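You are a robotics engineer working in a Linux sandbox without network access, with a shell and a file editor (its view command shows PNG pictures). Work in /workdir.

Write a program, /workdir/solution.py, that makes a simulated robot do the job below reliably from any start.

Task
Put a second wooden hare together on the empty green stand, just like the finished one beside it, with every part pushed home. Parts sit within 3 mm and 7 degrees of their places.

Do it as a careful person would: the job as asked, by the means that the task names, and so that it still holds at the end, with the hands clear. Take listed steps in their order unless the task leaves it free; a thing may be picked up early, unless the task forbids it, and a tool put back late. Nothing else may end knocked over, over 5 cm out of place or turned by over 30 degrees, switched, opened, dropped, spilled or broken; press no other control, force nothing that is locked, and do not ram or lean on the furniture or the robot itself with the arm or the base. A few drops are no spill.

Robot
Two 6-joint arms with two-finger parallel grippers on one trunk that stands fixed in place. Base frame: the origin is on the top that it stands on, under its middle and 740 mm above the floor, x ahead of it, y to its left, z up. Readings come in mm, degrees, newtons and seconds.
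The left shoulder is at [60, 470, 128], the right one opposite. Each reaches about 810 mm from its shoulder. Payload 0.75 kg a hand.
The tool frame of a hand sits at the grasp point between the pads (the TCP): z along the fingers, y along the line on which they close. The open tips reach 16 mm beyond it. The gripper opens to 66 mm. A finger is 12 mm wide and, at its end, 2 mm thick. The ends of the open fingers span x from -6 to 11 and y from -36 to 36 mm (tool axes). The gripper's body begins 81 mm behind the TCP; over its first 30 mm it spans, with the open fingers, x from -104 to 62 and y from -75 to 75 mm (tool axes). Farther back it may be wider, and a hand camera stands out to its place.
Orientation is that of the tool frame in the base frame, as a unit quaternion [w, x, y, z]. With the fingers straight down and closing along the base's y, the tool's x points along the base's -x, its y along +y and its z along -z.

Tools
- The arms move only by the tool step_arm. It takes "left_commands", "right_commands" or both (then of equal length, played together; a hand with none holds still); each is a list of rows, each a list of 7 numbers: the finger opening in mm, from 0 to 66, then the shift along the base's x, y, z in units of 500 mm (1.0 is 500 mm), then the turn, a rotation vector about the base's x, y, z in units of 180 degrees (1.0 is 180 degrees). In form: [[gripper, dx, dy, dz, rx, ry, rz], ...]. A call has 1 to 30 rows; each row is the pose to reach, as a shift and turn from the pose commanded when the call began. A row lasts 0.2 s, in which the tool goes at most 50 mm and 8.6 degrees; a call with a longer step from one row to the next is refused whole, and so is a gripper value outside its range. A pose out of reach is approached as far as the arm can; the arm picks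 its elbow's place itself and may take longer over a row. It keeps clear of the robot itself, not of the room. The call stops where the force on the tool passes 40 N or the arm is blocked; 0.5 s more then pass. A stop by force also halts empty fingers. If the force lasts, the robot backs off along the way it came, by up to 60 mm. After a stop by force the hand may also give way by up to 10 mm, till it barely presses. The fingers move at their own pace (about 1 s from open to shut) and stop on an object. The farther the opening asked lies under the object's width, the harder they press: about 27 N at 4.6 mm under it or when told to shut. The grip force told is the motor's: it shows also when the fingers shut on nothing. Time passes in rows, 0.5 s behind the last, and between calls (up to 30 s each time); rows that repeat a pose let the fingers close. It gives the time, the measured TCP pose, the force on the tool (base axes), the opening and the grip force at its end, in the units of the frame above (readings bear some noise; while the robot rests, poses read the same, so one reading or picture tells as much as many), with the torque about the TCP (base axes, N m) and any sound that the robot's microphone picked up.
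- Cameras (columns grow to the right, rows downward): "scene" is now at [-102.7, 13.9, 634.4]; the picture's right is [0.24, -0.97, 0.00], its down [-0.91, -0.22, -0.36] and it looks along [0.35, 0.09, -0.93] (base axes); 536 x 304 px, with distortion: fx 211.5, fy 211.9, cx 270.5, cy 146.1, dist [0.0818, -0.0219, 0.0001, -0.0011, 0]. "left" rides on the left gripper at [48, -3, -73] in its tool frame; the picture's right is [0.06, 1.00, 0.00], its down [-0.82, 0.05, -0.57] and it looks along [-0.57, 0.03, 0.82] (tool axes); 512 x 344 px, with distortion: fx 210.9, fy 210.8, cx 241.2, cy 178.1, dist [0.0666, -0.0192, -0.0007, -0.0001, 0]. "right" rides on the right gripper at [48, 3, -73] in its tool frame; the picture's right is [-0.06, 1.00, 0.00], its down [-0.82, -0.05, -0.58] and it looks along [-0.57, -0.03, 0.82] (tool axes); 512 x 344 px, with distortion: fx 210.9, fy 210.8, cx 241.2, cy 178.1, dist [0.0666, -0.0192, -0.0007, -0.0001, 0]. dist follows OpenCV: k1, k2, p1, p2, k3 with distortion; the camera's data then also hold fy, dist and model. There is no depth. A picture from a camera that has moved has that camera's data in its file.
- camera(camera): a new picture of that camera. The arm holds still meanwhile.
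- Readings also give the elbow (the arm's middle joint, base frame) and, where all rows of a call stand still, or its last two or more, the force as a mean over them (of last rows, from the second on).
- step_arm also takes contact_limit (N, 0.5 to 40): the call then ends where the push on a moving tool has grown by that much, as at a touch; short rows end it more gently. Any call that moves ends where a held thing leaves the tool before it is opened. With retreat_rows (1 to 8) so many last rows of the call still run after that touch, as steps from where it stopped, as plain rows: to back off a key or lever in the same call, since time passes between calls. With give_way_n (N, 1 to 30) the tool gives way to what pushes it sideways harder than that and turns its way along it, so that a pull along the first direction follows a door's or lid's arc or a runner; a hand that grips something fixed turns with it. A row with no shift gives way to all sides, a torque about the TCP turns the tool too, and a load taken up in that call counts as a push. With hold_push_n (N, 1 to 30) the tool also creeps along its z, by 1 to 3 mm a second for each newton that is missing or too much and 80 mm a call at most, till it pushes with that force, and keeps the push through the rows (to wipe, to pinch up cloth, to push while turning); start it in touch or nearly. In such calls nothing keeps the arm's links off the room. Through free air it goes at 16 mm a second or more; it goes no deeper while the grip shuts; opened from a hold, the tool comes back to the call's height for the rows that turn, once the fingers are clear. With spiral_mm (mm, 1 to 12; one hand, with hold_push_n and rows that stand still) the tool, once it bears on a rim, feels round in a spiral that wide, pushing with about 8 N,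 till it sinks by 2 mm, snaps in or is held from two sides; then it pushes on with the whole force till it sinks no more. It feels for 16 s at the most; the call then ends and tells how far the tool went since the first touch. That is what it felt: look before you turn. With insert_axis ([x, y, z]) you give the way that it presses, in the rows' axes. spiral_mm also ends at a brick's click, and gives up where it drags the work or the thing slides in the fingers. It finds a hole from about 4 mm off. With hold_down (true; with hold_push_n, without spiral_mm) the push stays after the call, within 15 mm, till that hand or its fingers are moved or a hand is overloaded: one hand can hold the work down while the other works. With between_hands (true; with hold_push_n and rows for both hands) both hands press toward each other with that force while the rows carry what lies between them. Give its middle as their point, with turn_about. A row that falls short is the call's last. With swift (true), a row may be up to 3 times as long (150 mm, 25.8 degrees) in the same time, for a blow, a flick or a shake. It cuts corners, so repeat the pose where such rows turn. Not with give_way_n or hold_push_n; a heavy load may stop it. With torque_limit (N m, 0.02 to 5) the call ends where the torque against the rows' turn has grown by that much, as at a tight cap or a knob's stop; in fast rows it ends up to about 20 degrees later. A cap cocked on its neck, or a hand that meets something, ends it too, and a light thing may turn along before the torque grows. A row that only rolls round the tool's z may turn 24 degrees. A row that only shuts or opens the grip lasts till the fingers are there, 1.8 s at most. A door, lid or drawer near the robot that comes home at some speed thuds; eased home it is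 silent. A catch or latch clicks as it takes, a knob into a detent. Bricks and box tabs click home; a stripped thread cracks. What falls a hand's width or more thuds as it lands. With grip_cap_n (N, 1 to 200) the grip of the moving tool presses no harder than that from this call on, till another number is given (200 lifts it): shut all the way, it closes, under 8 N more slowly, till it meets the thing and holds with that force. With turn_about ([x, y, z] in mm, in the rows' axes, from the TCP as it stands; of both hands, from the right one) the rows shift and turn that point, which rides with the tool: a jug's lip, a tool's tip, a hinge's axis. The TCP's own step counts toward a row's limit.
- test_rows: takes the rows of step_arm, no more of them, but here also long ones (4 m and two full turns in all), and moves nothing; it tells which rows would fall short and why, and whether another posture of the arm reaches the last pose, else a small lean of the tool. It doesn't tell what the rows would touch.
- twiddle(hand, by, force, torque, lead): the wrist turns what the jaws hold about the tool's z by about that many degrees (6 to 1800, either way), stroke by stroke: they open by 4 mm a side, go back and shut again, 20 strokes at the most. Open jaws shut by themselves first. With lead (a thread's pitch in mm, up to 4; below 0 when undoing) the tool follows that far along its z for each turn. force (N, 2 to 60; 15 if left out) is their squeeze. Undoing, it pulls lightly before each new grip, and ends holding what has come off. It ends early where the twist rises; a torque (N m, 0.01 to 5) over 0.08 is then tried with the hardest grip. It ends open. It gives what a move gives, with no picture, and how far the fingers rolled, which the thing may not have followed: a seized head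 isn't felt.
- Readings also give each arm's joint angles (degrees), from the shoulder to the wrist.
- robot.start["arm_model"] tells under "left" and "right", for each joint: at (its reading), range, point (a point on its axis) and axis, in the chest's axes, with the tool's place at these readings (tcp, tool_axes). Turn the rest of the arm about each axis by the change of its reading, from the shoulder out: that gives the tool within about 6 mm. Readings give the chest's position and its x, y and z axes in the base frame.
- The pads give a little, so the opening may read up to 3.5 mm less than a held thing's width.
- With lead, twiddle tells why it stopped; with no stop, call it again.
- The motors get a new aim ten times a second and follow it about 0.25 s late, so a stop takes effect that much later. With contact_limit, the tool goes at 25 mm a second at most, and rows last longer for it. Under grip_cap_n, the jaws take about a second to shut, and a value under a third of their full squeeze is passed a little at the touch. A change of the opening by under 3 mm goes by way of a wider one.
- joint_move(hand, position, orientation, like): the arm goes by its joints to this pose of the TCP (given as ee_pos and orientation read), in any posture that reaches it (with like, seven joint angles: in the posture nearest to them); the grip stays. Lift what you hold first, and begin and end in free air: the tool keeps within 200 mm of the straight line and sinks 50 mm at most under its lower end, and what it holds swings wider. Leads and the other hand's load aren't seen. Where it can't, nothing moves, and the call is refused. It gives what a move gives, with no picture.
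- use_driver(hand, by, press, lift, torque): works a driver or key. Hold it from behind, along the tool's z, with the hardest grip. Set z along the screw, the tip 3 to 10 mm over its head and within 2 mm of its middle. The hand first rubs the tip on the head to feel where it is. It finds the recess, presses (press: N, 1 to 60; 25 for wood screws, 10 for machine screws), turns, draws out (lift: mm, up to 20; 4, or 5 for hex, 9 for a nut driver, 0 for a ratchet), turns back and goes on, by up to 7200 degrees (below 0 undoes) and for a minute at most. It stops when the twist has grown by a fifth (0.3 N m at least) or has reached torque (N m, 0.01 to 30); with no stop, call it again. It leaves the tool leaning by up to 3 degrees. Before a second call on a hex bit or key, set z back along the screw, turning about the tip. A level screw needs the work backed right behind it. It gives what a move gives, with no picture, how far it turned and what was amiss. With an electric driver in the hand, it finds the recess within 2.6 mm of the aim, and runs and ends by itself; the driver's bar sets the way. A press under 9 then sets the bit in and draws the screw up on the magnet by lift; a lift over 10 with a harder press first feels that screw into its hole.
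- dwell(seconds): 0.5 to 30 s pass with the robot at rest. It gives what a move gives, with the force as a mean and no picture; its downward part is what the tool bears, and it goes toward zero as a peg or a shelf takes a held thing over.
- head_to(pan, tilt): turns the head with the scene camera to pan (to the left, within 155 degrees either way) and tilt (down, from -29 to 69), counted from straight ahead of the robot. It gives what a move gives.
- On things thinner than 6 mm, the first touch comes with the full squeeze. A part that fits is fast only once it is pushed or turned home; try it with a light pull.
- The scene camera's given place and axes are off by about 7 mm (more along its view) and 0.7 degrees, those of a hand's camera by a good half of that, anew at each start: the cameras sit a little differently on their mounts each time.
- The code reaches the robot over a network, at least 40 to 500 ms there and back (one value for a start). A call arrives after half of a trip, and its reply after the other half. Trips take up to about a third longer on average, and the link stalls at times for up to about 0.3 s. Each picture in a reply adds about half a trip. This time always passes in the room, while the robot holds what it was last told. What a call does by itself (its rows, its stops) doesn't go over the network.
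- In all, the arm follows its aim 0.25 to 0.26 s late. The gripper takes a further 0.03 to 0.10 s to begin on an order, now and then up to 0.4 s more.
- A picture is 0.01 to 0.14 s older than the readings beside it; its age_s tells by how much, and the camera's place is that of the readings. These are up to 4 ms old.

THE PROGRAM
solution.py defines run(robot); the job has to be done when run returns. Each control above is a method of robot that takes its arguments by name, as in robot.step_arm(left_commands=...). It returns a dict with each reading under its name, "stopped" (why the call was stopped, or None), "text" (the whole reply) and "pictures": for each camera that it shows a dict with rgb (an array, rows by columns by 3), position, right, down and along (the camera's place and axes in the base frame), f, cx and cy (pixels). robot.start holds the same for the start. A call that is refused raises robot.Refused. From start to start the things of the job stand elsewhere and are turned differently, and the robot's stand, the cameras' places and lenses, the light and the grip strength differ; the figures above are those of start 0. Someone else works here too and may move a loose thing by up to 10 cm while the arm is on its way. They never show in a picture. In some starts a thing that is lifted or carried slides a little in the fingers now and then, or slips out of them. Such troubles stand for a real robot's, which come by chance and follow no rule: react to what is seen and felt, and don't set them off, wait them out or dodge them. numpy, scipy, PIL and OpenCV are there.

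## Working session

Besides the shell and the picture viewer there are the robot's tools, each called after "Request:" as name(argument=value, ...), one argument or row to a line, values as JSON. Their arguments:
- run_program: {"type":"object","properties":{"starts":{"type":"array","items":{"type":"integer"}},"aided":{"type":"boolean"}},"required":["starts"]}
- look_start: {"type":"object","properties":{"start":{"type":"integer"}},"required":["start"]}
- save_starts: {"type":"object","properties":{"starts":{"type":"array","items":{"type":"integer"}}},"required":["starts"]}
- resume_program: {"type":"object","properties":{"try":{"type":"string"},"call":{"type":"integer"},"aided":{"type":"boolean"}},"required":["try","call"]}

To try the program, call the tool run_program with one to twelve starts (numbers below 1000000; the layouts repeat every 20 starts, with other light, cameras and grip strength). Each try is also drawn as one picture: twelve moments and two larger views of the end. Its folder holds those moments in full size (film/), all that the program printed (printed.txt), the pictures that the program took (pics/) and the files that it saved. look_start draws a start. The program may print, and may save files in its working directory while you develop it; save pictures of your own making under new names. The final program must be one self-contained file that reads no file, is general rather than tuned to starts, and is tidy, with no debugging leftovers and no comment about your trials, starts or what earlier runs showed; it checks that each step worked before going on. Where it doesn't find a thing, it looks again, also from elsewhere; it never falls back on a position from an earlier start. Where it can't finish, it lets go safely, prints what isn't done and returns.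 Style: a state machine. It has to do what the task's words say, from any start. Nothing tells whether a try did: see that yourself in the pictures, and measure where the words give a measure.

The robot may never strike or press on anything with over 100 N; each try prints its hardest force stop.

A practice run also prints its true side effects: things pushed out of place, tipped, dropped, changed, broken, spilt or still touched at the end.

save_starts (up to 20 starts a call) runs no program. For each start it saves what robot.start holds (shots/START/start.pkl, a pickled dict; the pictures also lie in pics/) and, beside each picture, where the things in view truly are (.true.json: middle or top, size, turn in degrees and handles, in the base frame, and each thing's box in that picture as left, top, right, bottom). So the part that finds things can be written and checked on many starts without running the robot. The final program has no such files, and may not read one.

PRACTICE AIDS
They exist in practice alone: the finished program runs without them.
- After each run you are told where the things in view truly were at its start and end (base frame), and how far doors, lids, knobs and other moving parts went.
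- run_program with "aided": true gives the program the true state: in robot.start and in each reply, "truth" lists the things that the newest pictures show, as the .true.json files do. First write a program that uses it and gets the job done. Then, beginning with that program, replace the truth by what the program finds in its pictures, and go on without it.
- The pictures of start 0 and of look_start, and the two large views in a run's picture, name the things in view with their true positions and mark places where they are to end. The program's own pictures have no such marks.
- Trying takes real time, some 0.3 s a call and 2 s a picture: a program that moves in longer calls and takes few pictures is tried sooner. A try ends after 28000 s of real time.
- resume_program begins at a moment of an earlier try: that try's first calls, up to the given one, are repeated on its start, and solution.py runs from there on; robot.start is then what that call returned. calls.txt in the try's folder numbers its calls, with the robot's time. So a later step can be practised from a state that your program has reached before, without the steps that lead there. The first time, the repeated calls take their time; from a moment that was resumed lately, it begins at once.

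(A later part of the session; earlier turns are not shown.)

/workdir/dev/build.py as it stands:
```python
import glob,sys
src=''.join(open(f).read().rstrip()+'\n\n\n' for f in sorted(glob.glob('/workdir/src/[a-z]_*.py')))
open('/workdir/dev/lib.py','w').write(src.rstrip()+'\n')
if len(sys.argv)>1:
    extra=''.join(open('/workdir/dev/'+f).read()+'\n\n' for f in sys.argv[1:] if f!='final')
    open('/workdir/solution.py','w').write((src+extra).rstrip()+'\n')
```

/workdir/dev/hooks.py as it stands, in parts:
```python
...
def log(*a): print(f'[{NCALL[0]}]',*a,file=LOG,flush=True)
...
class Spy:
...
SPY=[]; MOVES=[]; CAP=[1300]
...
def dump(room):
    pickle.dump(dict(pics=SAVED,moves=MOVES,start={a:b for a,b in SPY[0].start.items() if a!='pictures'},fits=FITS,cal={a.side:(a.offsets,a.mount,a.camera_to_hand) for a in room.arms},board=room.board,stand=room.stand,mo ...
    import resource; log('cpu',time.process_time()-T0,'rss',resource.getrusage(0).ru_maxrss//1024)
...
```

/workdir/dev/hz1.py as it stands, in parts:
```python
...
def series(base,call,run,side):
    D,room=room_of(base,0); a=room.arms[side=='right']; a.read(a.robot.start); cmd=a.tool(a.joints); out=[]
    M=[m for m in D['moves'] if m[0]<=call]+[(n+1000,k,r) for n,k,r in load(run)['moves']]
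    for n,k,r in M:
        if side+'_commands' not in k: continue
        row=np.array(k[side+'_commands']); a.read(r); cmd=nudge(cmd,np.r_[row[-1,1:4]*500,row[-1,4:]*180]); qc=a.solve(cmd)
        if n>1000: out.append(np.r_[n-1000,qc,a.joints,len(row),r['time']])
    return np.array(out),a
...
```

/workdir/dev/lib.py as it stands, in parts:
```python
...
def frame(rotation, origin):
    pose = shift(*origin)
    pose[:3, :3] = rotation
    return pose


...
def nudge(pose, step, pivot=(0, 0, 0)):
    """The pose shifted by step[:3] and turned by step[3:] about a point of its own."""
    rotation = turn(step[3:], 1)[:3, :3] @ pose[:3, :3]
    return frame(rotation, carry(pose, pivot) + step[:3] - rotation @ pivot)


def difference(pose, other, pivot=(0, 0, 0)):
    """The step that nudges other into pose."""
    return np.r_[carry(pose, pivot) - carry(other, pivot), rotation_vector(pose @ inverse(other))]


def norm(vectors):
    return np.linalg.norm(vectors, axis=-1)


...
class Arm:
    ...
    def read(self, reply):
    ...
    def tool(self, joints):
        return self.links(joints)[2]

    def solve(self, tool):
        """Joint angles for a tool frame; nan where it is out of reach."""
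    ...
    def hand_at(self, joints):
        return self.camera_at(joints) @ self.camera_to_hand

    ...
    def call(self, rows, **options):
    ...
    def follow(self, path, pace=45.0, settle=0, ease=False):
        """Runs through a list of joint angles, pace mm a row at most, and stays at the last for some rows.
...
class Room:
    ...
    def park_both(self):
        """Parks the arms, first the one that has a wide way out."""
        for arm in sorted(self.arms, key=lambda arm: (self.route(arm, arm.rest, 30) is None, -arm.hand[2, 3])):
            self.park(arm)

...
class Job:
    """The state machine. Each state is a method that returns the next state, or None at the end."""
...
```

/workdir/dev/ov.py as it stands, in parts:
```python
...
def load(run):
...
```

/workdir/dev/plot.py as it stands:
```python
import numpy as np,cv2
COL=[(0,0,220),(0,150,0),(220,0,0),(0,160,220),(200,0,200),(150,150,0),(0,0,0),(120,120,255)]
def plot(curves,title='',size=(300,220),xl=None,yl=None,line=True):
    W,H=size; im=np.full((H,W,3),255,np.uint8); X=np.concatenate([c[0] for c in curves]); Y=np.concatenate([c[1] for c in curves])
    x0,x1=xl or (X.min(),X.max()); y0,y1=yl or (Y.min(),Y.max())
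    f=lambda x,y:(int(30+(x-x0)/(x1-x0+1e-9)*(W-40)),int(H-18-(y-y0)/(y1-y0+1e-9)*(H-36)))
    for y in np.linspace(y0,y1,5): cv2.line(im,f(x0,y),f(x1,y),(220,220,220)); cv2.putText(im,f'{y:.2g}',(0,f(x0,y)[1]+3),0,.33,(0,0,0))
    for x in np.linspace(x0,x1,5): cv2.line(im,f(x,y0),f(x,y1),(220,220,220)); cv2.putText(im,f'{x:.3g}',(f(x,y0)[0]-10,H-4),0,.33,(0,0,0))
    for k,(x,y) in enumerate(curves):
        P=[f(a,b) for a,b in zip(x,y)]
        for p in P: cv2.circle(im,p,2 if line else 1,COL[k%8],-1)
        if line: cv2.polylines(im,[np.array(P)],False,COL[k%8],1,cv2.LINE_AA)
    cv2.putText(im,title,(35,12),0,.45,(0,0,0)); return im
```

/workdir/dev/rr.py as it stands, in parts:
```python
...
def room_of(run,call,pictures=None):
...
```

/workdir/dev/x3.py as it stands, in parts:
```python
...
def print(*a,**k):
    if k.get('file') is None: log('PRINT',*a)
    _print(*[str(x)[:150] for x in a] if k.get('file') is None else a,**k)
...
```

```bash
cd /workdir/dev; export OMP_NUM_THREADS=1; cat > hz3.py <<'EOF'
from rr import *
S=pickle.load(open('hz1.pkl','rb')); D,room=room_of('026_start32',0); a=room.arms[1]
R=[]
for s in S:
    s=s[s[:,0]<190]; c,q=s[:,1:7],s[:,7:13]
    def res(x):
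        off,pl=x[:6],np.abs(x[6:]); cc=c-off
        return (q[1:]-np.clip(q[:-1],cc[1:]-pl,cc[1:]+pl))
    x=least_squares(lambda x:res(x).ravel(),np.r_[np.median(c-q,0),.12,.5,.4,.2,.22,.15],loss='soft_l1',f_scale=.2).x
    r=res(x); print('off',x[:6],'play',np.abs(x[6:]),'sd',r.std(0))
    for i in range(len(r)):
        st=difference(a.tool(c[i+1]),a.tool(c[i])); e=difference(a.tool(q[i+1]),a.tool(q[i+1]-r[i]))
        R.append(np.r_[s[i+1,13],norm(st[:3]),norm(st[3:]),e,r[i]])
R=np.array(R); one=R[:,0]==1
for col,edges in ((1,(0,1,2,3,4,6,20)),(2,(0,.2,.4,.6,1,1.5,5))):
    for lo,hi in zip(edges,edges[1:]):
        m=one&(R[:,col]>=lo)&(R[:,col]<hi)
        if m.sum(): print('pos' if col==1 else 'rot',lo,hi,m.sum(),R[m,1:3].mean(0),'rms e',np.sqrt((R[m,3:9]**2).mean(0)),'joints',np.sqrt((R[m,9:]**2).mean(0)))
m=~one; print('multi',m.sum(),np.sqrt((R[m,3:9]**2).mean(0)))
print(np.corrcoef(R[one,9:].T))
EOF
python hz3.py
```

```text
off [-0.62 -0.39  0.12  2.87 -1.4  -3.05] play [0.21 0.69 0.48 0.33 0.23 0.36] sd [0.06 0.09 0.16 0.38 0.22 0.44]
off [-0.42 -0.23 -0.19  2.58 -0.77 -2.73] play [0.17 0.63 0.48 0.37 0.23 0.35] sd [0.1  0.11 0.15 0.36 0.23 0.43]
pos 0 1 32 [0.46 0.64] rms e [0.62 0.73 0.57 0.21 0.17 0.22] joints [0.05 0.08 0.1  0.51 0.16 0.52]
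pos 1 2 96 [1.59 0.92] rms e [0.58 0.7  0.62 0.17 0.16 0.22] joints [0.06 0.09 0.16 0.38 0.21 0.45]
pos 2 3 83 [2.48 0.67] rms e [0.78 0.79 0.84 0.22 0.17 0.2 ] joints [0.08 0.1  0.16 0.37 0.24 0.43]
pos 3 4 72 [3.43 0.99] rms e [0.73 0.77 0.8  0.21 0.16 0.18] joints [0.08 0.1  0.13 0.29 0.23 0.35]
pos 4 6 21 [4.6  1.24] rms e [0.78 0.8  0.77 0.22 0.16 0.26] joints [0.06 0.07 0.16 0.33 0.25 0.46]
rot 0 0.2 19 [1.34 0.11] rms e [0.74 0.73 0.65 0.18 0.15 0.21] joints [0.05 0.08 0.13 0.52 0.16 0.55]
rot 0.2 0.4 51 [1.53 0.33] rms e [0.6  0.66 0.67 0.19 0.17 0.24] joints [0.05 0.08 0.12 0.37 0.21 0.45]
rot 0.4 0.6 59 [2.3  0.51] rms e [0.74 0.7  0.82 0.2  0.16 0.21] joints [0.07 0.09 0.12 0.41 0.21 0.48]
rot 0.6 1 80 [2.77 0.79] rms e [0.71 0.74 0.83 0.22 0.17 0.19] joints [0.09 0.1  0.14 0.33 0.24 0.39]
rot 1 1.5 50 [3.1  1.18] rms e [0.64 0.84 0.65 0.2  0.16 0.18] joints [0.07 0.08 0.15 0.33 0.23 0.36]
rot 1.5 5 45 [2.23 2.01] rms e [0.74 0.83 0.62 0.16 0.16 0.23] joints [0.06 0.11 0.22 0.33 0.25 0.42]
multi 64 [0.78 0.66 0.78 0.17 0.15 0.2 ]
[[ 1.    0.01  0.05 -0.29 -0.19  0.36]
 [ 0.01  1.   -0.6   0.09  0.3  -0.08]
 [ 0.05 -0.6   1.    0.01 -0.5  -0.01]
 [-0.29  0.09  0.01  1.   -0.05 -0.9 ]
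 [-0.19  0.3  -0.5  -0.05  1.    0.  ]
 [ 0.36 -0.08 -0.01 -0.9   0.    1.  ]]
```

```bash
cd /workdir/dev; export OMP_NUM_THREADS=1; cat > hz4.py <<'EOF'
from rr import *
S=pickle.load(open('hz1.pkl','rb')); D,room=room_of('026_start32',0); a=room.arms[1]
for s in S:
    s=s[s[:,0]<190]; c,q=s[:,1:7],s[:,7:13]
    def res(x):
        off,pl=x[:6],np.abs(x[6:]); cc=c-off
        return (q[1:]-np.clip(q[:-1],cc[1:]-pl,cc[1:]+pl))
    x=least_squares(lambda x:res(x).ravel(),np.r_[np.median(c-q,0),.12,.5,.4,.2,.22,.15],loss='soft_l1',f_scale=.2).x
    r=res(x); ST=np.array([difference(a.tool(c[i+1]),a.tool(c[i])) for i in range(len(r))]); E=np.array([difference(a.tool(q[i+1]),a.tool(q[i+1]-r[i])) for i in range(len(r))])
    print('autocorr',[round(np.corrcoef(E[1:,j],E[:-1,j])[0,1],2) for j in range(6)])
    print('corr with step',np.array([[np.corrcoef(E[:,j],np.tanh(ST[:,k]/(1 if k<3 else .3)))[0,1] for k in range(6)] for j in range(6)]))
    print('corr E',np.corrcoef(E.T))
    for i in range(48,75): print(int(s[i+1,0]),int(s[i+1,13]),f'{s[i+1,14]-s[i,14]:.1f}',ST[i],E[i],'c-q',c[i+1]-x[:6]-q[i+1])
    break
EOF
python hz4.py
```

```text
autocorr [np.float64(-0.02), np.float64(0.03), np.float64(0.1), np.float64(0.16), np.float64(0.09), np.float64(0.16)]
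corr with step [[ 0.22 -0.05  0.09  0.19 -0.26 -0.17]
 [-0.05  0.13  0.15  0.27  0.02  0.03]
 [ 0.01  0.05  0.09  0.23 -0.03 -0.  ]
 [-0.02  0.02 -0.01  0.02  0.08  0.04]
 [-0.07  0.06  0.07 -0.13  0.11 -0.08]
 [-0.08  0.12 -0.08 -0.11  0.1   0.18]]
corr E [[ 1.   -0.09  0.13  0.01 -0.62 -0.6 ]
 [-0.09  1.    0.58  0.63  0.05  0.15]
 [ 0.13  0.58  1.    0.61 -0.16  0.02]
 [ 0.01  0.63  0.61  1.   -0.11  0.05]
 [-0.62  0.05 -0.16 -0.11  1.    0.19]
 [-0.6   0.15  0.02  0.05  0.19  1.  ]]
52 1 0.7 [ 2.13  1.7  -0.3  -0.37 -0.25 -0.34] [-1.19  0.29  0.16  0.04  0.31  0.4 ] c-q [ 0.18  0.67 -0.42 -1.22  0.07  1.35]
53 1 0.8 [-0.8   2.1  -0.04 -0.08 -0.47 -0.25] [ 0.73 -1.65 -1.18 -0.1   0.03 -0.05] c-q [ 0.36  0.77 -0.84 -0.45  0.2   0.54]
54 1 0.7 [-0.67  2.19 -0.    0.2   0.28  0.14] [-0.81 -1.22 -1.13 -0.2   0.06  0.01] c-q [ 0.14  0.73 -0.73  0.27  0.21 -0.08]
55 1 0.8 [-0.97  3.19  1.73  1.03  0.13  0.34] [-0.53 -0.26 -0.06 -0.07  0.01  0.07] c-q [ 0.09  0.72 -0.52  0.35 -0.3  -0.36]
56 1 0.8 [ 0.83  0.44 -1.42 -1.2   0.    0.13] [-0.3  -1.01  0.16  0.09 -0.17  0.17] c-q [ 0.07  0.91 -0.85 -0.28  0.49  0.43]
57 1 0.7 [ 0.28  1.07 -0.53  0.02  0.1  -0.18] [-0.37 -0.5  -0.51 -0.    0.06  0.28] c-q [ 0.13  0.72 -0.64 -0.69  0.31  0.97]
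58 6 1.8 [  0.35 -31.02   7.35   0.54  -0.21  -0.55] [-0.41 -0.15  0.93  0.05 -0.01  0.42] c-q [-0.16 -0.55  0.47 -0.07 -0.35  0.39]
59 4 1.3 [-0.2  11.77 -6.13 -0.7  -0.04  0.16] [-0.25 -0.29  0.39 -0.18 -0.12  0.16] c-q [ 0.15  0.73 -0.4  -0.09 -0.04  0.3 ]
60 1 0.8 [-1.49  2.73 -0.33  0.72  0.33  0.37] [ 0.18  1.63  0.75  0.25 -0.16  0.27] c-q [ 0.13  0.58 -0.18  0.22 -0.09  0.01]
61 1 0.8 [-0.27  1.19 -1.07  0.24  0.07  0.09] [ 0.35 -0.61 -0.5  -0.12 -0.13  0.16] c-q [ 0.17  0.69 -0.27  0.42 -0.26 -0.18]
62 1 0.7 [-0.04  1.25 -0.18  0.33  0.01  0.03] [-0.23  0.03 -0.8  -0.12  0.11 -0.02] c-q [ 0.17  0.56 -0.21  0.25 -0.32 -0.36]
63 1 1.0 [ 0.16  1.13  0.67  0.35 -0.24  0.31] [-0.1   0.16  0.24 -0.   -0.09  0.22] c-q [ 0.16  0.57 -0.17  0.29 -0.27 -0.09]
64 1 0.7 [-0.07  1.11 -0.56  0.28  0.17 -0.2 ] [-0.1   0.27 -0.05  0.07  0.1   0.04] c-q [ 0.2   0.65 -0.15  0.04 -0.2   0.12]
65 1 0.8 [ 0.73 -0.37 -1.05 -2.07  0.24  0.08] [-0.73 -0.45 -0.26 -0.12  0.01  0.17] c-q [ 0.15  0.71 -0.54 -0.37  0.13  0.5 ]
66 1 0.8 [0. 0. 0. 0. 0. 0.] [-0.15 -0.27  0.01 -0.03 -0.07  0.27] c-q [ 0.17  0.72 -0.53 -0.45  0.1   0.74]
67 4 1.3 [  2.38 -18.8    7.48   0.94  -0.74  -0.84] [ 1.45 -0.66 -0.23  0.1  -0.21 -0.25] c-q [-0.11 -0.6   0.26  0.04  0.09 -0.  ]
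68 4 1.4 [-1.65 12.06 -4.94 -0.89  0.3   0.6 ] [ 0.06 -0.71 -0.4   0.02  0.06  0.05] c-q [ 0.28  0.75 -0.68 -0.54  0.34  0.65]
69 1 0.7 [-1.47  3.38  0.24  0.96  0.36  0.29] [-0.6   1.07  1.07  0.33 -0.16  0.35] c-q [ 0.14  0.76 -0.48  0.11  0.03  0.13]
70 1 0.8 [ 0.42  1.86 -1.66  0.39  0.05 -0.21] [-0.    0.61  0.86 -0.13  0.04  0.12] c-q [ 0.15  0.62 -0.15  0.31 -0.65  0.15]
71 1 0.8 [ 0.37  1.69  0.67  0.24 -1.09 -0.84] [-0.23  0.26 -0.1   0.01  0.3  -0.08] c-q [ 0.27  0.54 -0.04 -0.8  -0.34  0.61]
72 1 0.7 [-0.65  0.63 -1.48 -1.66  0.16  0.92] [-0.2  -0.95  0.32  0.04 -0.03  0.08] c-q [ 0.23  0.89 -0.74 -0.41  0.32  0.19]
73 1 0.8 [-0.28  3.4   0.56  1.02  0.22 -0.18] [-0.8   0.98  0.13  0.01  0.28 -0.11] c-q [ 0.15  0.56 -0.25  0.05 -0.4  -0.35]
74 1 0.8 [-0.06  1.91 -0.3   0.51  0.02  0.05] [-0.07  0.23  0.34  0.11 -0.14  0.14] c-q [ 0.12  0.73 -0.29  0.39 -0.1  -0.25]
75 1 0.7 [-0.06  1.8  -0.6   0.47  0.13 -0.12] [ 0.07  0.55 -0.26  0.07  0.02 -0.04] c-q [ 0.12  0.59 -0.23  0.29 -0.14 -0.37]
76 1 0.8 [ 0.28  1.27  0.79  0.42 -0.18  0.14] [ 0.27 -0.31 -0.09 -0.14 -0.01 -0.17] c-q [ 0.1   0.59 -0.19  0.63 -0.38 -0.76]
77 1 0.8 [-0.06  1.92 -0.29  0.52  0.02  0.05] [-1.16  0.7   0.72  0.26  0.07  0.39] c-q [ 0.08  0.75 -0.23 -0.33 -0.08  0.47]
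78 6 1.7 [  3.45 -34.14   4.72  -3.09   0.01  -0.78] [ 0.78 -0.36 -0.24 -0.14  0.08 -0.12] c-q [-0.09 -0.74  0.56 -0.36  0.05  0.35]
```

```bash
cd /workdir/dev; export OMP_NUM_THREADS=1; cat > hz5.py <<'EOF'
from rr import *
R=[]
for f in sorted(glob.glob('/workdir/runs/026_start*/dump.pkl')):
    run=f.split('/')[-2]; D,room=room_of(run,0)
    for a in room.arms:
        a.read(a.robot.start); prev=None; pn=0
        for n,k,r in D['moves']:
            if a.side+'_commands' not in k: continue
            row=np.array(k[a.side+'_commands']); q0=a.joints; a.read(r); st=np.r_[row[-1,1:4]*500,row[-1,4:]*180]
            dc=a.solve(nudge(a.tool(q0),st))-q0
            if prev is not None and len(row)==1: R.append(dict(run=run,n=n,st=st,prev=prev[0],pdc=prev[1],dc=dc,dq=a.joints-q0,mv=difference(a.tool(a.joints),a.tool(q0)),F=a.force,q=a.joints,gap=n-pn,w=a.opening))
            prev=(st,dc) if len(row)==1 else None; pn=n
pickle.dump(R,open('hz5.pkl','wb'))
def rep(name,S):
    if len(S)<3: return
    e=np.array([s['mv']-s['st'] for s in S]); j=np.array([s['dq']-s['dc'] for s in S])
    print(name,len(S),'cart',1.48*np.median(np.abs(e),0),'joints',1.48*np.median(np.abs(j),0),'q5',np.mean([s['q'][4] for s in S]).round())
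same=[s for s in R if norm(s['st'][:3]-s['prev'][:3])<.3 and norm(s['st'][3:]-s['prev'][3:])<.1 and norm(s['st'][:3])>1]
rep('same horizontal',[s for s in same if abs(s['st'][2])<.5])
rep('same vertical free',[s for s in same if abs(s['st'][2])>1 and s['F'][2]<3.5])
rep('zero',[s for s in R if norm(s['st'])<1e-6])
for s in [s for s in same if abs(s['st'][2])<.5][:30]: print(s['run'][4:],s['n'],s['st'][:3],s['mv'],s['dq']-s['dc'])
EOF
python hz5.py
```

```text
same horizontal 75 cart [0.39 0.47 0.44 0.1  0.05 0.11] joints [0.06 0.08 0.12 0.12 0.13 0.16] q5 37.0
same vertical free 129 cart [0.28 0.43 1.87 0.22 0.13 0.07] joints [0.04 0.19 0.09 0.09 0.16 0.1 ] q5 74.0
zero 194 cart [0.44 0.74 0.44 0.17 0.15 0.12] joints [0.04 0.07 0.09 0.15 0.17 0.13] q5 63.0
start20 514 [-0.06 -2.19  0.03] [-0.   -1.6   0.2   0.24  0.08 -0.01] [-0.04  0.02 -0.11  0.    0.35 -0.03]
start20 515 [-0.06 -2.19  0.03] [-0.6  -2.2  -0.4  -0.16 -0.   -0.  ] [ 0.05 -0.06  0.21  0.06 -0.3   0.01]
start20 516 [-0.06 -2.19  0.04] [ 0.4 -2.3  0.4 -0.  -0.  -0. ] [-0.06  0.01 -0.1   0.01  0.09 -0.06]
start20 623 [-0.    2.19  0.05] [ 0.6  2.3 -0.2 -0.   0.  -0. ] [-0.07  0.07 -0.05  0.02 -0.   -0.08]
start20 624 [-0.    2.19  0.04] [ 0.    1.9   0.1   0.01  0.01 -0.08] [-0.01 -0.06  0.08 -0.01 -0.03  0.07]
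start20 627 [-0.    2.19  0.05] [ 0.    2.    0.5   0.   -0.04  0.32] [-0.02 -0.06 -0.01  0.04  0.08 -0.37]
start20 628 [-0.    2.19  0.05] [-0.7   3.4  -0.2   0.07 -0.09  0.07] [ 0.16  0.14 -0.16 -0.1  -0.08  0.12]
start25 393 [-0.04 -2.18  0.06] [-0.6  -2.4   0.4  -0.02  0.02  0.08] [ 0.11 -0.05  0.   -0.09 -0.03  0.26]
start25 394 [-0.04 -2.18  0.06] [ 0.5 -2.8  0.2  0.   0.  -0. ] [-0.05  0.11 -0.18 -0.01  0.08 -0.01]
start25 397 [ 0.   -2.18  0.03] [-0.9  -1.8  -1.2   0.08  0.08 -0.02] [ 0.08  0.06  0.18  0.14 -0.13 -0.09]
start25 398 [ 0.   -2.18  0.04] [ 0.1  -2.7   0.9  -0.08 -0.12 -0.13] [ 0.02 -0.04 -0.12 -0.07  0.05 -0.06]
start25 474 [ 0.01  2.18 -0.02] [ 0.6  1.9 -0.4  0.  -0.  -0. ] [-0.11  0.03  0.05  0.13 -0.04 -0.21]
start25 475 [ 0.01  2.18 -0.01] [-0.    2.2  -0.3  -0.07  0.08  0.02] [-0.03  0.07 -0.06  0.07  0.1  -0.06]
start25 476 [ 0.01  2.18 -0.01] [ 0.1   2.    0.6  -0.02  0.02 -0.07] [-0.01 -0.08 -0.03 -0.11  0.11  0.19]
start25 479 [ 0.03  2.18 -0.02] [-0.1   2.3  -0.2   0.1  -0.1   0.05] [ 0.04 -0.01  0.09  0.02 -0.21 -0.09]
start25 480 [ 0.03  2.18 -0.01] [ 0.1   2.3  -0.5  -0.07  0.08  0.02] [-0.03  0.11 -0.07  0.09  0.08 -0.09]
start25 503 [0.04 2.18 0.  ] [-0.2   2.2   0.7   0.08  0.04  0.18] [-0.03 -0.08 -0.01  0.23  0.09 -0.34]
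start25 506 [ 0.04  2.18 -0.03] [ 0.4   2.2  -0.3   0.08 -0.08 -0.02] [-0.02  0.01  0.07 -0.   -0.18 -0.05]
start25 507 [ 0.04  2.18 -0.03] [ 0.2  2.9  0.3  0.   0.  -0. ] [ 0.01  0.09 -0.2  -0.06  0.1   0.09]
start25 534 [ 0.05  2.18 -0.01] [ 0.3   2.1  -0.1   0.1  -0.1   0.05] [-0.02 -0.03  0.1   0.07 -0.17 -0.19]
start26 454 [ 0.01 -2.22  0.06] [ 0.  -1.3 -0.4 -0.  -0.   0. ] [-0.07 -0.08  0.21  0.13 -0.09 -0.21]
start26 455 [ 0.01 -2.22  0.07] [ 0.2  -2.9   1.2   0.02 -0.02 -0.08] [ 0.02  0.   -0.28 -0.25  0.27  0.21]
start26 378 [ 0.01  2.18 -0.02] [-1.2   2.6  -0.8   0.08  0.08  0.02] [ 0.13  0.05  0.14  0.24 -0.2  -0.11]
start26 379 [ 0.01  2.18 -0.01] [ 0.    2.7   0.2  -0.    0.04 -0.16] [ 0.05  0.04 -0.11 -0.08  0.02  0.28]
start27 384 [ 0.02 -2.2   0.05] [ 0.1 -0.8 -0.2  0.   0.   0. ] [-0.1  -0.18  0.32  0.04 -0.12 -0.14]
start27 483 [-0.08  2.2   0.01] [-0.    1.9   0.3   0.02  0.02 -0.08] [-0.03 -0.07  0.05  0.    0.01  0.05]
start27 484 [-0.08  2.2   0.01] [ 0.3   2.2  -0.3  -0.1   0.06  0.09] [-0.08  0.11 -0.14  0.05  0.2  -0.17]
start27 487 [-0.09  2.2  -0.04] [ 0.1   1.9   0.4   0.    0.04 -0.16] [-0.03 -0.08  0.02 -0.06  0.04  0.19]
start27 488 [-0.09  2.2  -0.03] [ 0.3   2.    0.1   0.   -0.2   0.12] [-0.01 -0.04  0.03 -0.15 -0.06 -0.08]
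start27 512 [-0.03  2.2  -0.  ] [ 0.2   3.3  -0.3   0.09 -0.1   0.06] [ 0.04  0.16 -0.15 -0.02 -0.13 -0.04]
```

```bash
cd /workdir/dev; export OMP_NUM_THREADS=1; cat > hz6.py <<'EOF'
from rr import *
S=pickle.load(open('hz1.pkl','rb')); D,room=room_of('026_start32',0); a=room.arms[1]
s=S[0]; c,q=s[:,1:7],s[:,7:13]; off=np.array([-0.62,-0.39,0.12,2.87,-1.4,-3.05])
for i in range(12,60):
    print(int(s[i+1,0]),int(s[i+1,13]),'dc',c[i+1]-c[i],'dq',q[i+1]-q[i],'c-q',c[i+1]-off-q[i+1])
EOF
python hz6.py | sed 's/  */ /g'
```

```text
16 3 dc [ 0.36 2.63 -2.87 0.56 0.99 -0.2 ] dq [ 0.07 1.27 -1.74 0.21 0.36 0.03] c-q [-0.06 0.67 -0.51 0.57 0.27 -0.49]
17 1 dc [ 0. -0.01 -0.44 -0.05 0.45 0.05] dq [-0.05 0.03 -0.38 0.17 0.31 -0.14] c-q [-0.01 0.63 -0.57 0.35 0.41 -0.29]
18 1 dc [-0. 0. -0. 0.32 -0.63 -0.35] dq [-0. 0.16 -0.51 0.49 0.2 -0.26] c-q [-0. 0.48 -0.06 0.18 -0.42 -0.39]
19 1 dc [ 0. 0.29 -0.01 0.25 -0.46 -0.46] dq [-0. 0.26 0.01 0.32 -0.84 -0.88] c-q [-0. 0.51 -0.08 0.12 -0.04 0.03]
20 1 dc [ 0. 0.22 -0. 0.5 -0.38 -0.06] dq [ 0.01 0.02 0.01 0.25 -0.49 0.04] c-q [-0.01 0.72 -0.09 0.36 0.08 -0.06]
21 1 dc [ 0. 0.33 -0.01 0.59 -0.37 -0.44] dq [ 0. 0.31 -0.05 -0.05 -0.3 0.26] c-q [-0.01 0.74 -0.05 1. 0.01 -0.76]
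22 1 dc [ 0. 0. -0.01 0.52 0.02 -0.68] dq [-0.04 0.07 0.07 2.06 -0.08 -2.17] c-q [ 0.03 0.68 -0.12 -0.54 0.11 0.72]
23 1 dc [ 0.01 0.62 -1.78 -2.74 2.85 2.66] dq [ 0.01 0.6 -1.4 -2.52 2.74 2.5 ] c-q [ 0.03 0.69 -0.5 -0.76 0.23 0.88]
24 1 dc [0. 0. 0. 0. 0. 0.] dq [ 0.02 0.03 -0.09 -0.22 0.1 0.19] c-q [ 0.01 0.66 -0.41 -0.54 0.13 0.69]
25 4 dc [-0.4 -4.32 5.02 0.03 -2.08 -0.27] dq [-0.06 -2.9 3.85 -0.9 -1.34 0.82] c-q [-0.33 -0.76 0.76 0.39 -0.61 -0.4 ]
26 4 dc [ 0.52 2.51 -2.78 0.55 0.76 -0.29] dq [ 0.06 1.09 -1.58 0.71 0.04 -0.53] c-q [ 0.14 0.66 -0.45 0.23 0.1 -0.17]
27 1 dc [ 0. 0.28 -0.01 0.38 -1.13 -0.53] dq [ 0.02 0.11 -0.06 -0.02 -0.96 0.06] c-q [ 0.11 0.83 -0.4 0.63 -0.07 -0.75]
28 1 dc [ 0. 0.45 -0.02 0.93 -0.58 -1.03] dq [ 0. 0.48 -0.01 1.21 -0.53 -1.36] c-q [ 0.11 0.8 -0.41 0.35 -0.12 -0.43]
29 1 dc [ 0. 0.13 -0. 0.16 -0.67 -0.08] dq [ 0. 0.22 -0.16 -0.18 -0.3 0.2 ] c-q [ 0.11 0.71 -0.26 0.7 -0.49 -0.71]
30 1 dc [ 0. 0. -0. 0.41 -0.34 -0.32] dq [ 0.11 0.08 0.08 -0.04 -1.09 0.15] c-q [-0. 0.63 -0.34 1.15 0.25 -1.18]
31 1 dc [ 0.01 0.88 -2.44 -1.72 4.15 1.67] dq [-0.01 0.68 -2.08 -0.44 4.01 0.38] c-q [ 0.02 0.83 -0.7 -0.13 0.39 0.11]
32 1 dc [ 0. 0.17 -0.01 0.99 -1.05 -0.84] dq [-0.02 0.29 -0.27 0.69 -0.32 -0.45] c-q [ 0.05 0.71 -0.44 0.17 -0.34 -0.28]
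33 1 dc [-0. -0. -0. -0.85 -0.48 0.61] dq [ 0.03 0.25 -0.29 -0.84 -0.27 0.45] c-q [ 0.02 0.46 -0.15 0.17 -0.54 -0.11]
34 1 dc [ 0. 0.01 0. 0.98 -0.27 -0.58] dq [ 0.05 -0.03 -0.05 0.64 -0.57 -0.52] c-q [-0.03 0.49 -0.09 0.51 -0.24 -0.17]
35 1 dc [ 0. 0.33 -0. 0.46 -0.66 -0.09] dq [-0.1 0.29 0.1 0.68 -0.53 -0.39] c-q [ 0.06 0.53 -0.2 0.3 -0.37 0.13]
36 1 dc [ 0. 0.18 -0.01 0.59 -0.63 -0.54] dq [ 0.07 0.17 -0.12 0.43 -0.75 0.19] c-q [-0. 0.54 -0.08 0.46 -0.25 -0.61]
37 6 dc [-0.88 -5. 5.43 -2.5 1.51 1.02] dq [-0.91 -3.81 4.9 -1.53 1.07 -0.16] c-q [ 0.03 -0.65 0.44 -0.51 0.19 0.58]
38 4 dc [ 0.9 2.75 -3.41 -0.91 0.59 1.54] dq [ 0.8 1.59 -2.6 -1.34 0.74 2.01] c-q [ 0.12 0.5 -0.37 -0.09 0.04 0.11]
39 1 dc [ 0. 0.29 -0.01 1.5 -1.32 -1.3 ] dq [-0.01 0.11 -0.19 1.64 -1.03 -1.6 ] c-q [ 0.13 0.68 -0.2 -0.23 -0.26 0.41]
40 1 dc [ 0.01 0.86 -0.68 -0.01 0.01 0.01] dq [ 0.01 0.76 -0.31 0.01 -0.19 0.06] c-q [ 0.13 0.78 -0.57 -0.25 -0.06 0.36]
41 1 dc [ 0. 0.26 -0.01 0.84 -0.94 -0.77] dq [ 0.06 0.17 -0.08 -0.22 -0.96 0.23] c-q [ 0.07 0.87 -0.49 0.82 -0.04 -0.64]
42 1 dc [ 0.01 0.83 -2.08 -0.39 3.22 0.85] dq [ 0.05 1.04 -2.09 0.04 2.94 0.59] c-q [ 0.03 0.66 -0.48 0.39 0.24 -0.39]
43 1 dc [-0. 0.01 -0.02 0.42 -1.27 -1.13] dq [-0.06 0.06 -0.13 0.62 -1.09 -1.24] c-q [ 0.09 0.62 -0.37 0.19 0.06 -0.28]
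44 1 dc [ 0. 0.33 -0.01 0.83 -0.76 -0.56] dq [ 0.02 0.27 -0.15 0.33 -0.22 -0.07] c-q [ 0.07 0.69 -0.23 0.69 -0.48 -0.76]
45 1 dc [-0. 0. -0. 0.01 -0.08 -0.21] dq [ 0.04 0.01 0.01 0.18 -0.38 -0.63] c-q [ 0.03 0.67 -0.24 0.52 -0.18 -0.34]
46 7 dc [-0.69 -5.21 6.2 -2.27 0.44 2. ] dq [-0.48 -4.02 5.62 -1.37 0.08 1.23] c-q [-0.17 -0.52 0.34 -0.38 0.18 0.43]
47 4 dc [ 0.67 2.73 -3.39 -0.95 0.57 1.25] dq [ 0.25 1.66 -2.63 -0.81 0.61 1.23] c-q [ 0.25 0.54 -0.41 -0.52 0.14 0.45]
48 1 dc [ 0. 0.25 -0.31 1.23 0.03 -1.32] dq [ 0.1 0.1 -0.2 0.78 0.09 -0.95] c-q [ 0.15 0.69 -0.53 -0.07 0.08 0.08]
49 1 dc [ 0. 0.36 -0.45 -0.72 -0.01 0.66] dq [ 0.07 0.53 -0.85 -0.51 0.4 0.47] c-q [ 0.08 0.52 -0.13 -0.27 -0.34 0.27]
50 1 dc [ 0.01 0.33 -0.38 0.61 0. -0.01] dq [-0.01 0.09 -0.02 0.04 -0.16 0.36] c-q [ 0.1 0.76 -0.49 0.29 -0.18 -0.1 ]
51 1 dc [ 0. 0.29 -0.38 0.28 0.02 -0.55] dq [-0.02 0.36 -0.46 1.26 -0.07 -1.6 ] c-q [ 0.13 0.69 -0.42 -0.68 -0.09 0.95]
52 1 dc [ 0.01 0.45 -0.77 -1.08 0.51 1.11] dq [-0.05 0.48 -0.76 -0.55 0.35 0.71] c-q [ 0.19 0.66 -0.42 -1.22 0.07 1.36]
53 1 dc [ 0.45 0.26 -0.4 -1.49 -0.03 1.66] dq [ 0.28 0.16 0.01 -2.26 -0.16 2.47] c-q [ 0.36 0.77 -0.84 -0.45 0.2 0.55]
54 1 dc [ 0. 0.29 -0.38 0.68 0.01 -0.54] dq [ 0.21 0.33 -0.49 -0.04 0.01 0.08] c-q [ 0.15 0.73 -0.73 0.27 0.21 -0.08]
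55 1 dc [-0. 0.01 -0.01 1.26 -0.87 -1.26] dq [ 0.05 0.03 -0.22 1.17 -0.37 -0.97] c-q [ 0.09 0.71 -0.52 0.35 -0.29 -0.36]
56 1 dc [ 0. 0.62 -1.12 -0.86 1.63 0.62] dq [ 0.02 0.42 -0.79 -0.23 0.85 -0.17] c-q [ 0.07 0.91 -0.85 -0.28 0.49 0.43]
57 1 dc [ 0. 0.23 -0.23 -0. -0. 0.21] dq [-0.06 0.42 -0.44 0.4 0.18 -0.33] c-q [ 0.13 0.71 -0.65 -0.69 0.31 0.97]
58 6 dc [-1.11 -5.75 7.35 1.06 -2.07 -1.61] dq [-0.82 -4.48 6.24 0.44 -1.42 -1.03] c-q [-0.16 -0.55 0.47 -0.07 -0.35 0.39]
59 4 dc [ 0.57 2.63 -2.84 -1.05 0.79 1.22] dq [ 0.27 1.35 -1.97 -1.03 0.48 1.32] c-q [ 0.15 0.72 -0.4 -0.09 -0.04 0.3 ]
60 1 dc [ 0. 0.23 -0.01 1.47 -0.71 -1.4 ] dq [ 0.01 0.37 -0.22 1.16 -0.66 -1.12] c-q [ 0.13 0.58 -0.19 0.22 -0.09 0.01]
61 1 dc [ 0. 0.22 -0.01 0.47 -0.39 -0.46] dq [-0.04 0.11 0.07 0.28 -0.22 -0.26] c-q [ 0.17 0.68 -0.27 0.42 -0.25 -0.18]
62 1 dc [ 0. 0.11 -0. 0.37 -0.4 -0.34] dq [ 0.01 0.24 -0.06 0.53 -0.34 -0.16] c-q [ 0.17 0.56 -0.21 0.25 -0.32 -0.35]
63 1 dc [-0. 0. -0.01 0.23 -0.36 -0.58] dq [ 0. -0. -0.04 0.19 -0.4 -0.84] c-q [ 0.16 0.57 -0.17 0.28 -0.27 -0.09]
```

```bash
cd /workdir/dev; export OMP_NUM_THREADS=1; cat > x8.py <<'EOF'
def run(robot):
    spy=Spy(robot); SPY.append(spy); job=Job(spy); arm=job.room.arms[1]; out=[]
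    try:
        job.room.park_both()
        q=np.array([65,5,100,10,35,120.]); arm.follow([q],settle=2)
        for axis in range(6):
            step=np.eye(6)[axis]*(0.3 if axis<3 else 0.09)
            arm.call([step*12,step*24])
            for k in range(45):
                r=arm.call([step]); out.append((axis,k,arm.joints,r['right_ee_pos'],r['right_orientation'],r['right_joint angles']))
            arm.call([-step*35,-step*69])
    except Exception: log(traceback.format_exc()); print('EXC',traceback.format_exc()[-300:])
    pickle.dump((out,MOVES),open('steps.pkl','wb'))
EOF
python build.py hooks.py x8.py; python - <<'EOF'
from rr import *
D,room=room_of('026_start32',0); a=room.arms[1]; print(a.hand_at(np.array([65,5,100,10,35,120.])))
EOF
```

```text
[[ -0.47   0.86   0.18 259.14]
 [  0.73   0.27   0.63   6.43]
 [  0.5    0.43  -0.75 186.58]
 [  0.     0.     0.     1.  ]]
```

Request:
run_program(
  starts=[0],
  aided=true,
)

```text
start 0: the program ran to its end; ended at 254 s after 285 calls; force stops 0; side effects: none; picture: runs/031_start0/film.png
truly, at the start (base frame, mm): hare feet middle [100.0, 60.0, 11.0], turned 13.0 degrees; hare body middle [369.0, -247.0, 27.0], turned 89.0 degrees; hare arm middle [113.0, -40.0, 26.0], turned 74.0 degrees; hare arm middle [213.0, 148.0, 26.0], turned 124.0 degrees; bow collar middle [116.0, -276.0, 10.0], turned -102.0 degrees; hare head middle [304.0, 40.0, 20.0], turned -70.0 degrees; hare ear middle [150.0, 128.0, 39.0], turned 90.0 degrees; hare ear middle [150.0, 180.0, 39.0], turned 90.0 degrees; peg egg middle [336.0, -156.0, 22.0], turned -92.0 degrees; hare stand middle [190.0, 20.0, 27.0], turned 90.0 degrees; project board middle [195.0, 20.0, 10.0], turned 90.0 degrees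; finished wooden hare middle [190.0, 282.0, 98.0], turned 90.0 degrees
truly, at the end (base frame, mm): hare feet middle [100.0, 60.0, 11.0], turned 13.0 degrees; hare body middle [369.0, -247.0, 27.0], turned 89.0 degrees; hare arm middle [113.0, -40.0, 26.0], turned 74.0 degrees; hare arm middle [213.0, 148.0, 26.0], turned 124.0 degrees; bow collar middle [116.0, -276.0, 10.0], turned -102.0 degrees; hare head middle [304.0, 40.0, 20.0], turned -70.0 degrees; hare ear middle [150.0, 128.0, 39.0], turned 90.0 degrees; hare ear middle [150.0, 180.0, 39.0], turned 90.0 degrees; peg egg middle [336.0, -156.0, 22.0], turned -92.0 degrees; hare stand middle [190.0, 20.0, 27.0], turned 90.0 degrees; project board middle [195.0, 20.0, 10.0], turned 90.0 degrees; finished wooden hare middle [190.0, 282.0, 98.0], turned 90.0 degrees
```

```bash
cd /workdir/dev; export OMP_NUM_THREADS=1; cat > hz7.py <<'EOF'
from rr import *
from plot import plot
out,M=pickle.load(open('/workdir/runs/031_start0/steps.pkl','rb')); rows=[]
for axis in range(6):
    o=[x for x in out if x[0]==axis]; T=[frame(Rotation.from_quat(np.roll(x[4],-1)).as_matrix(),x[3]) for x in o]
    d=np.array([difference(t,T[0]) for t in T]); k=np.arange(len(d)); q=np.array([x[2] for x in o]); q-=q[0]
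    rows.append(np.hstack([plot([(k,d[:,j]) for j in range(3)],f'axis {axis} pos (r,g,b)',(480,190)),plot([(k,d[:,j]) for j in range(3,6)],'rot',(480,190)),plot([(k,q[:,j]) for j in range(6)],'joints',(480,190))]))
cv2.imwrite('/workdir/v/a.png',np.vstack(rows))
EOF
python hz7.py
```

```text
(no output)
```

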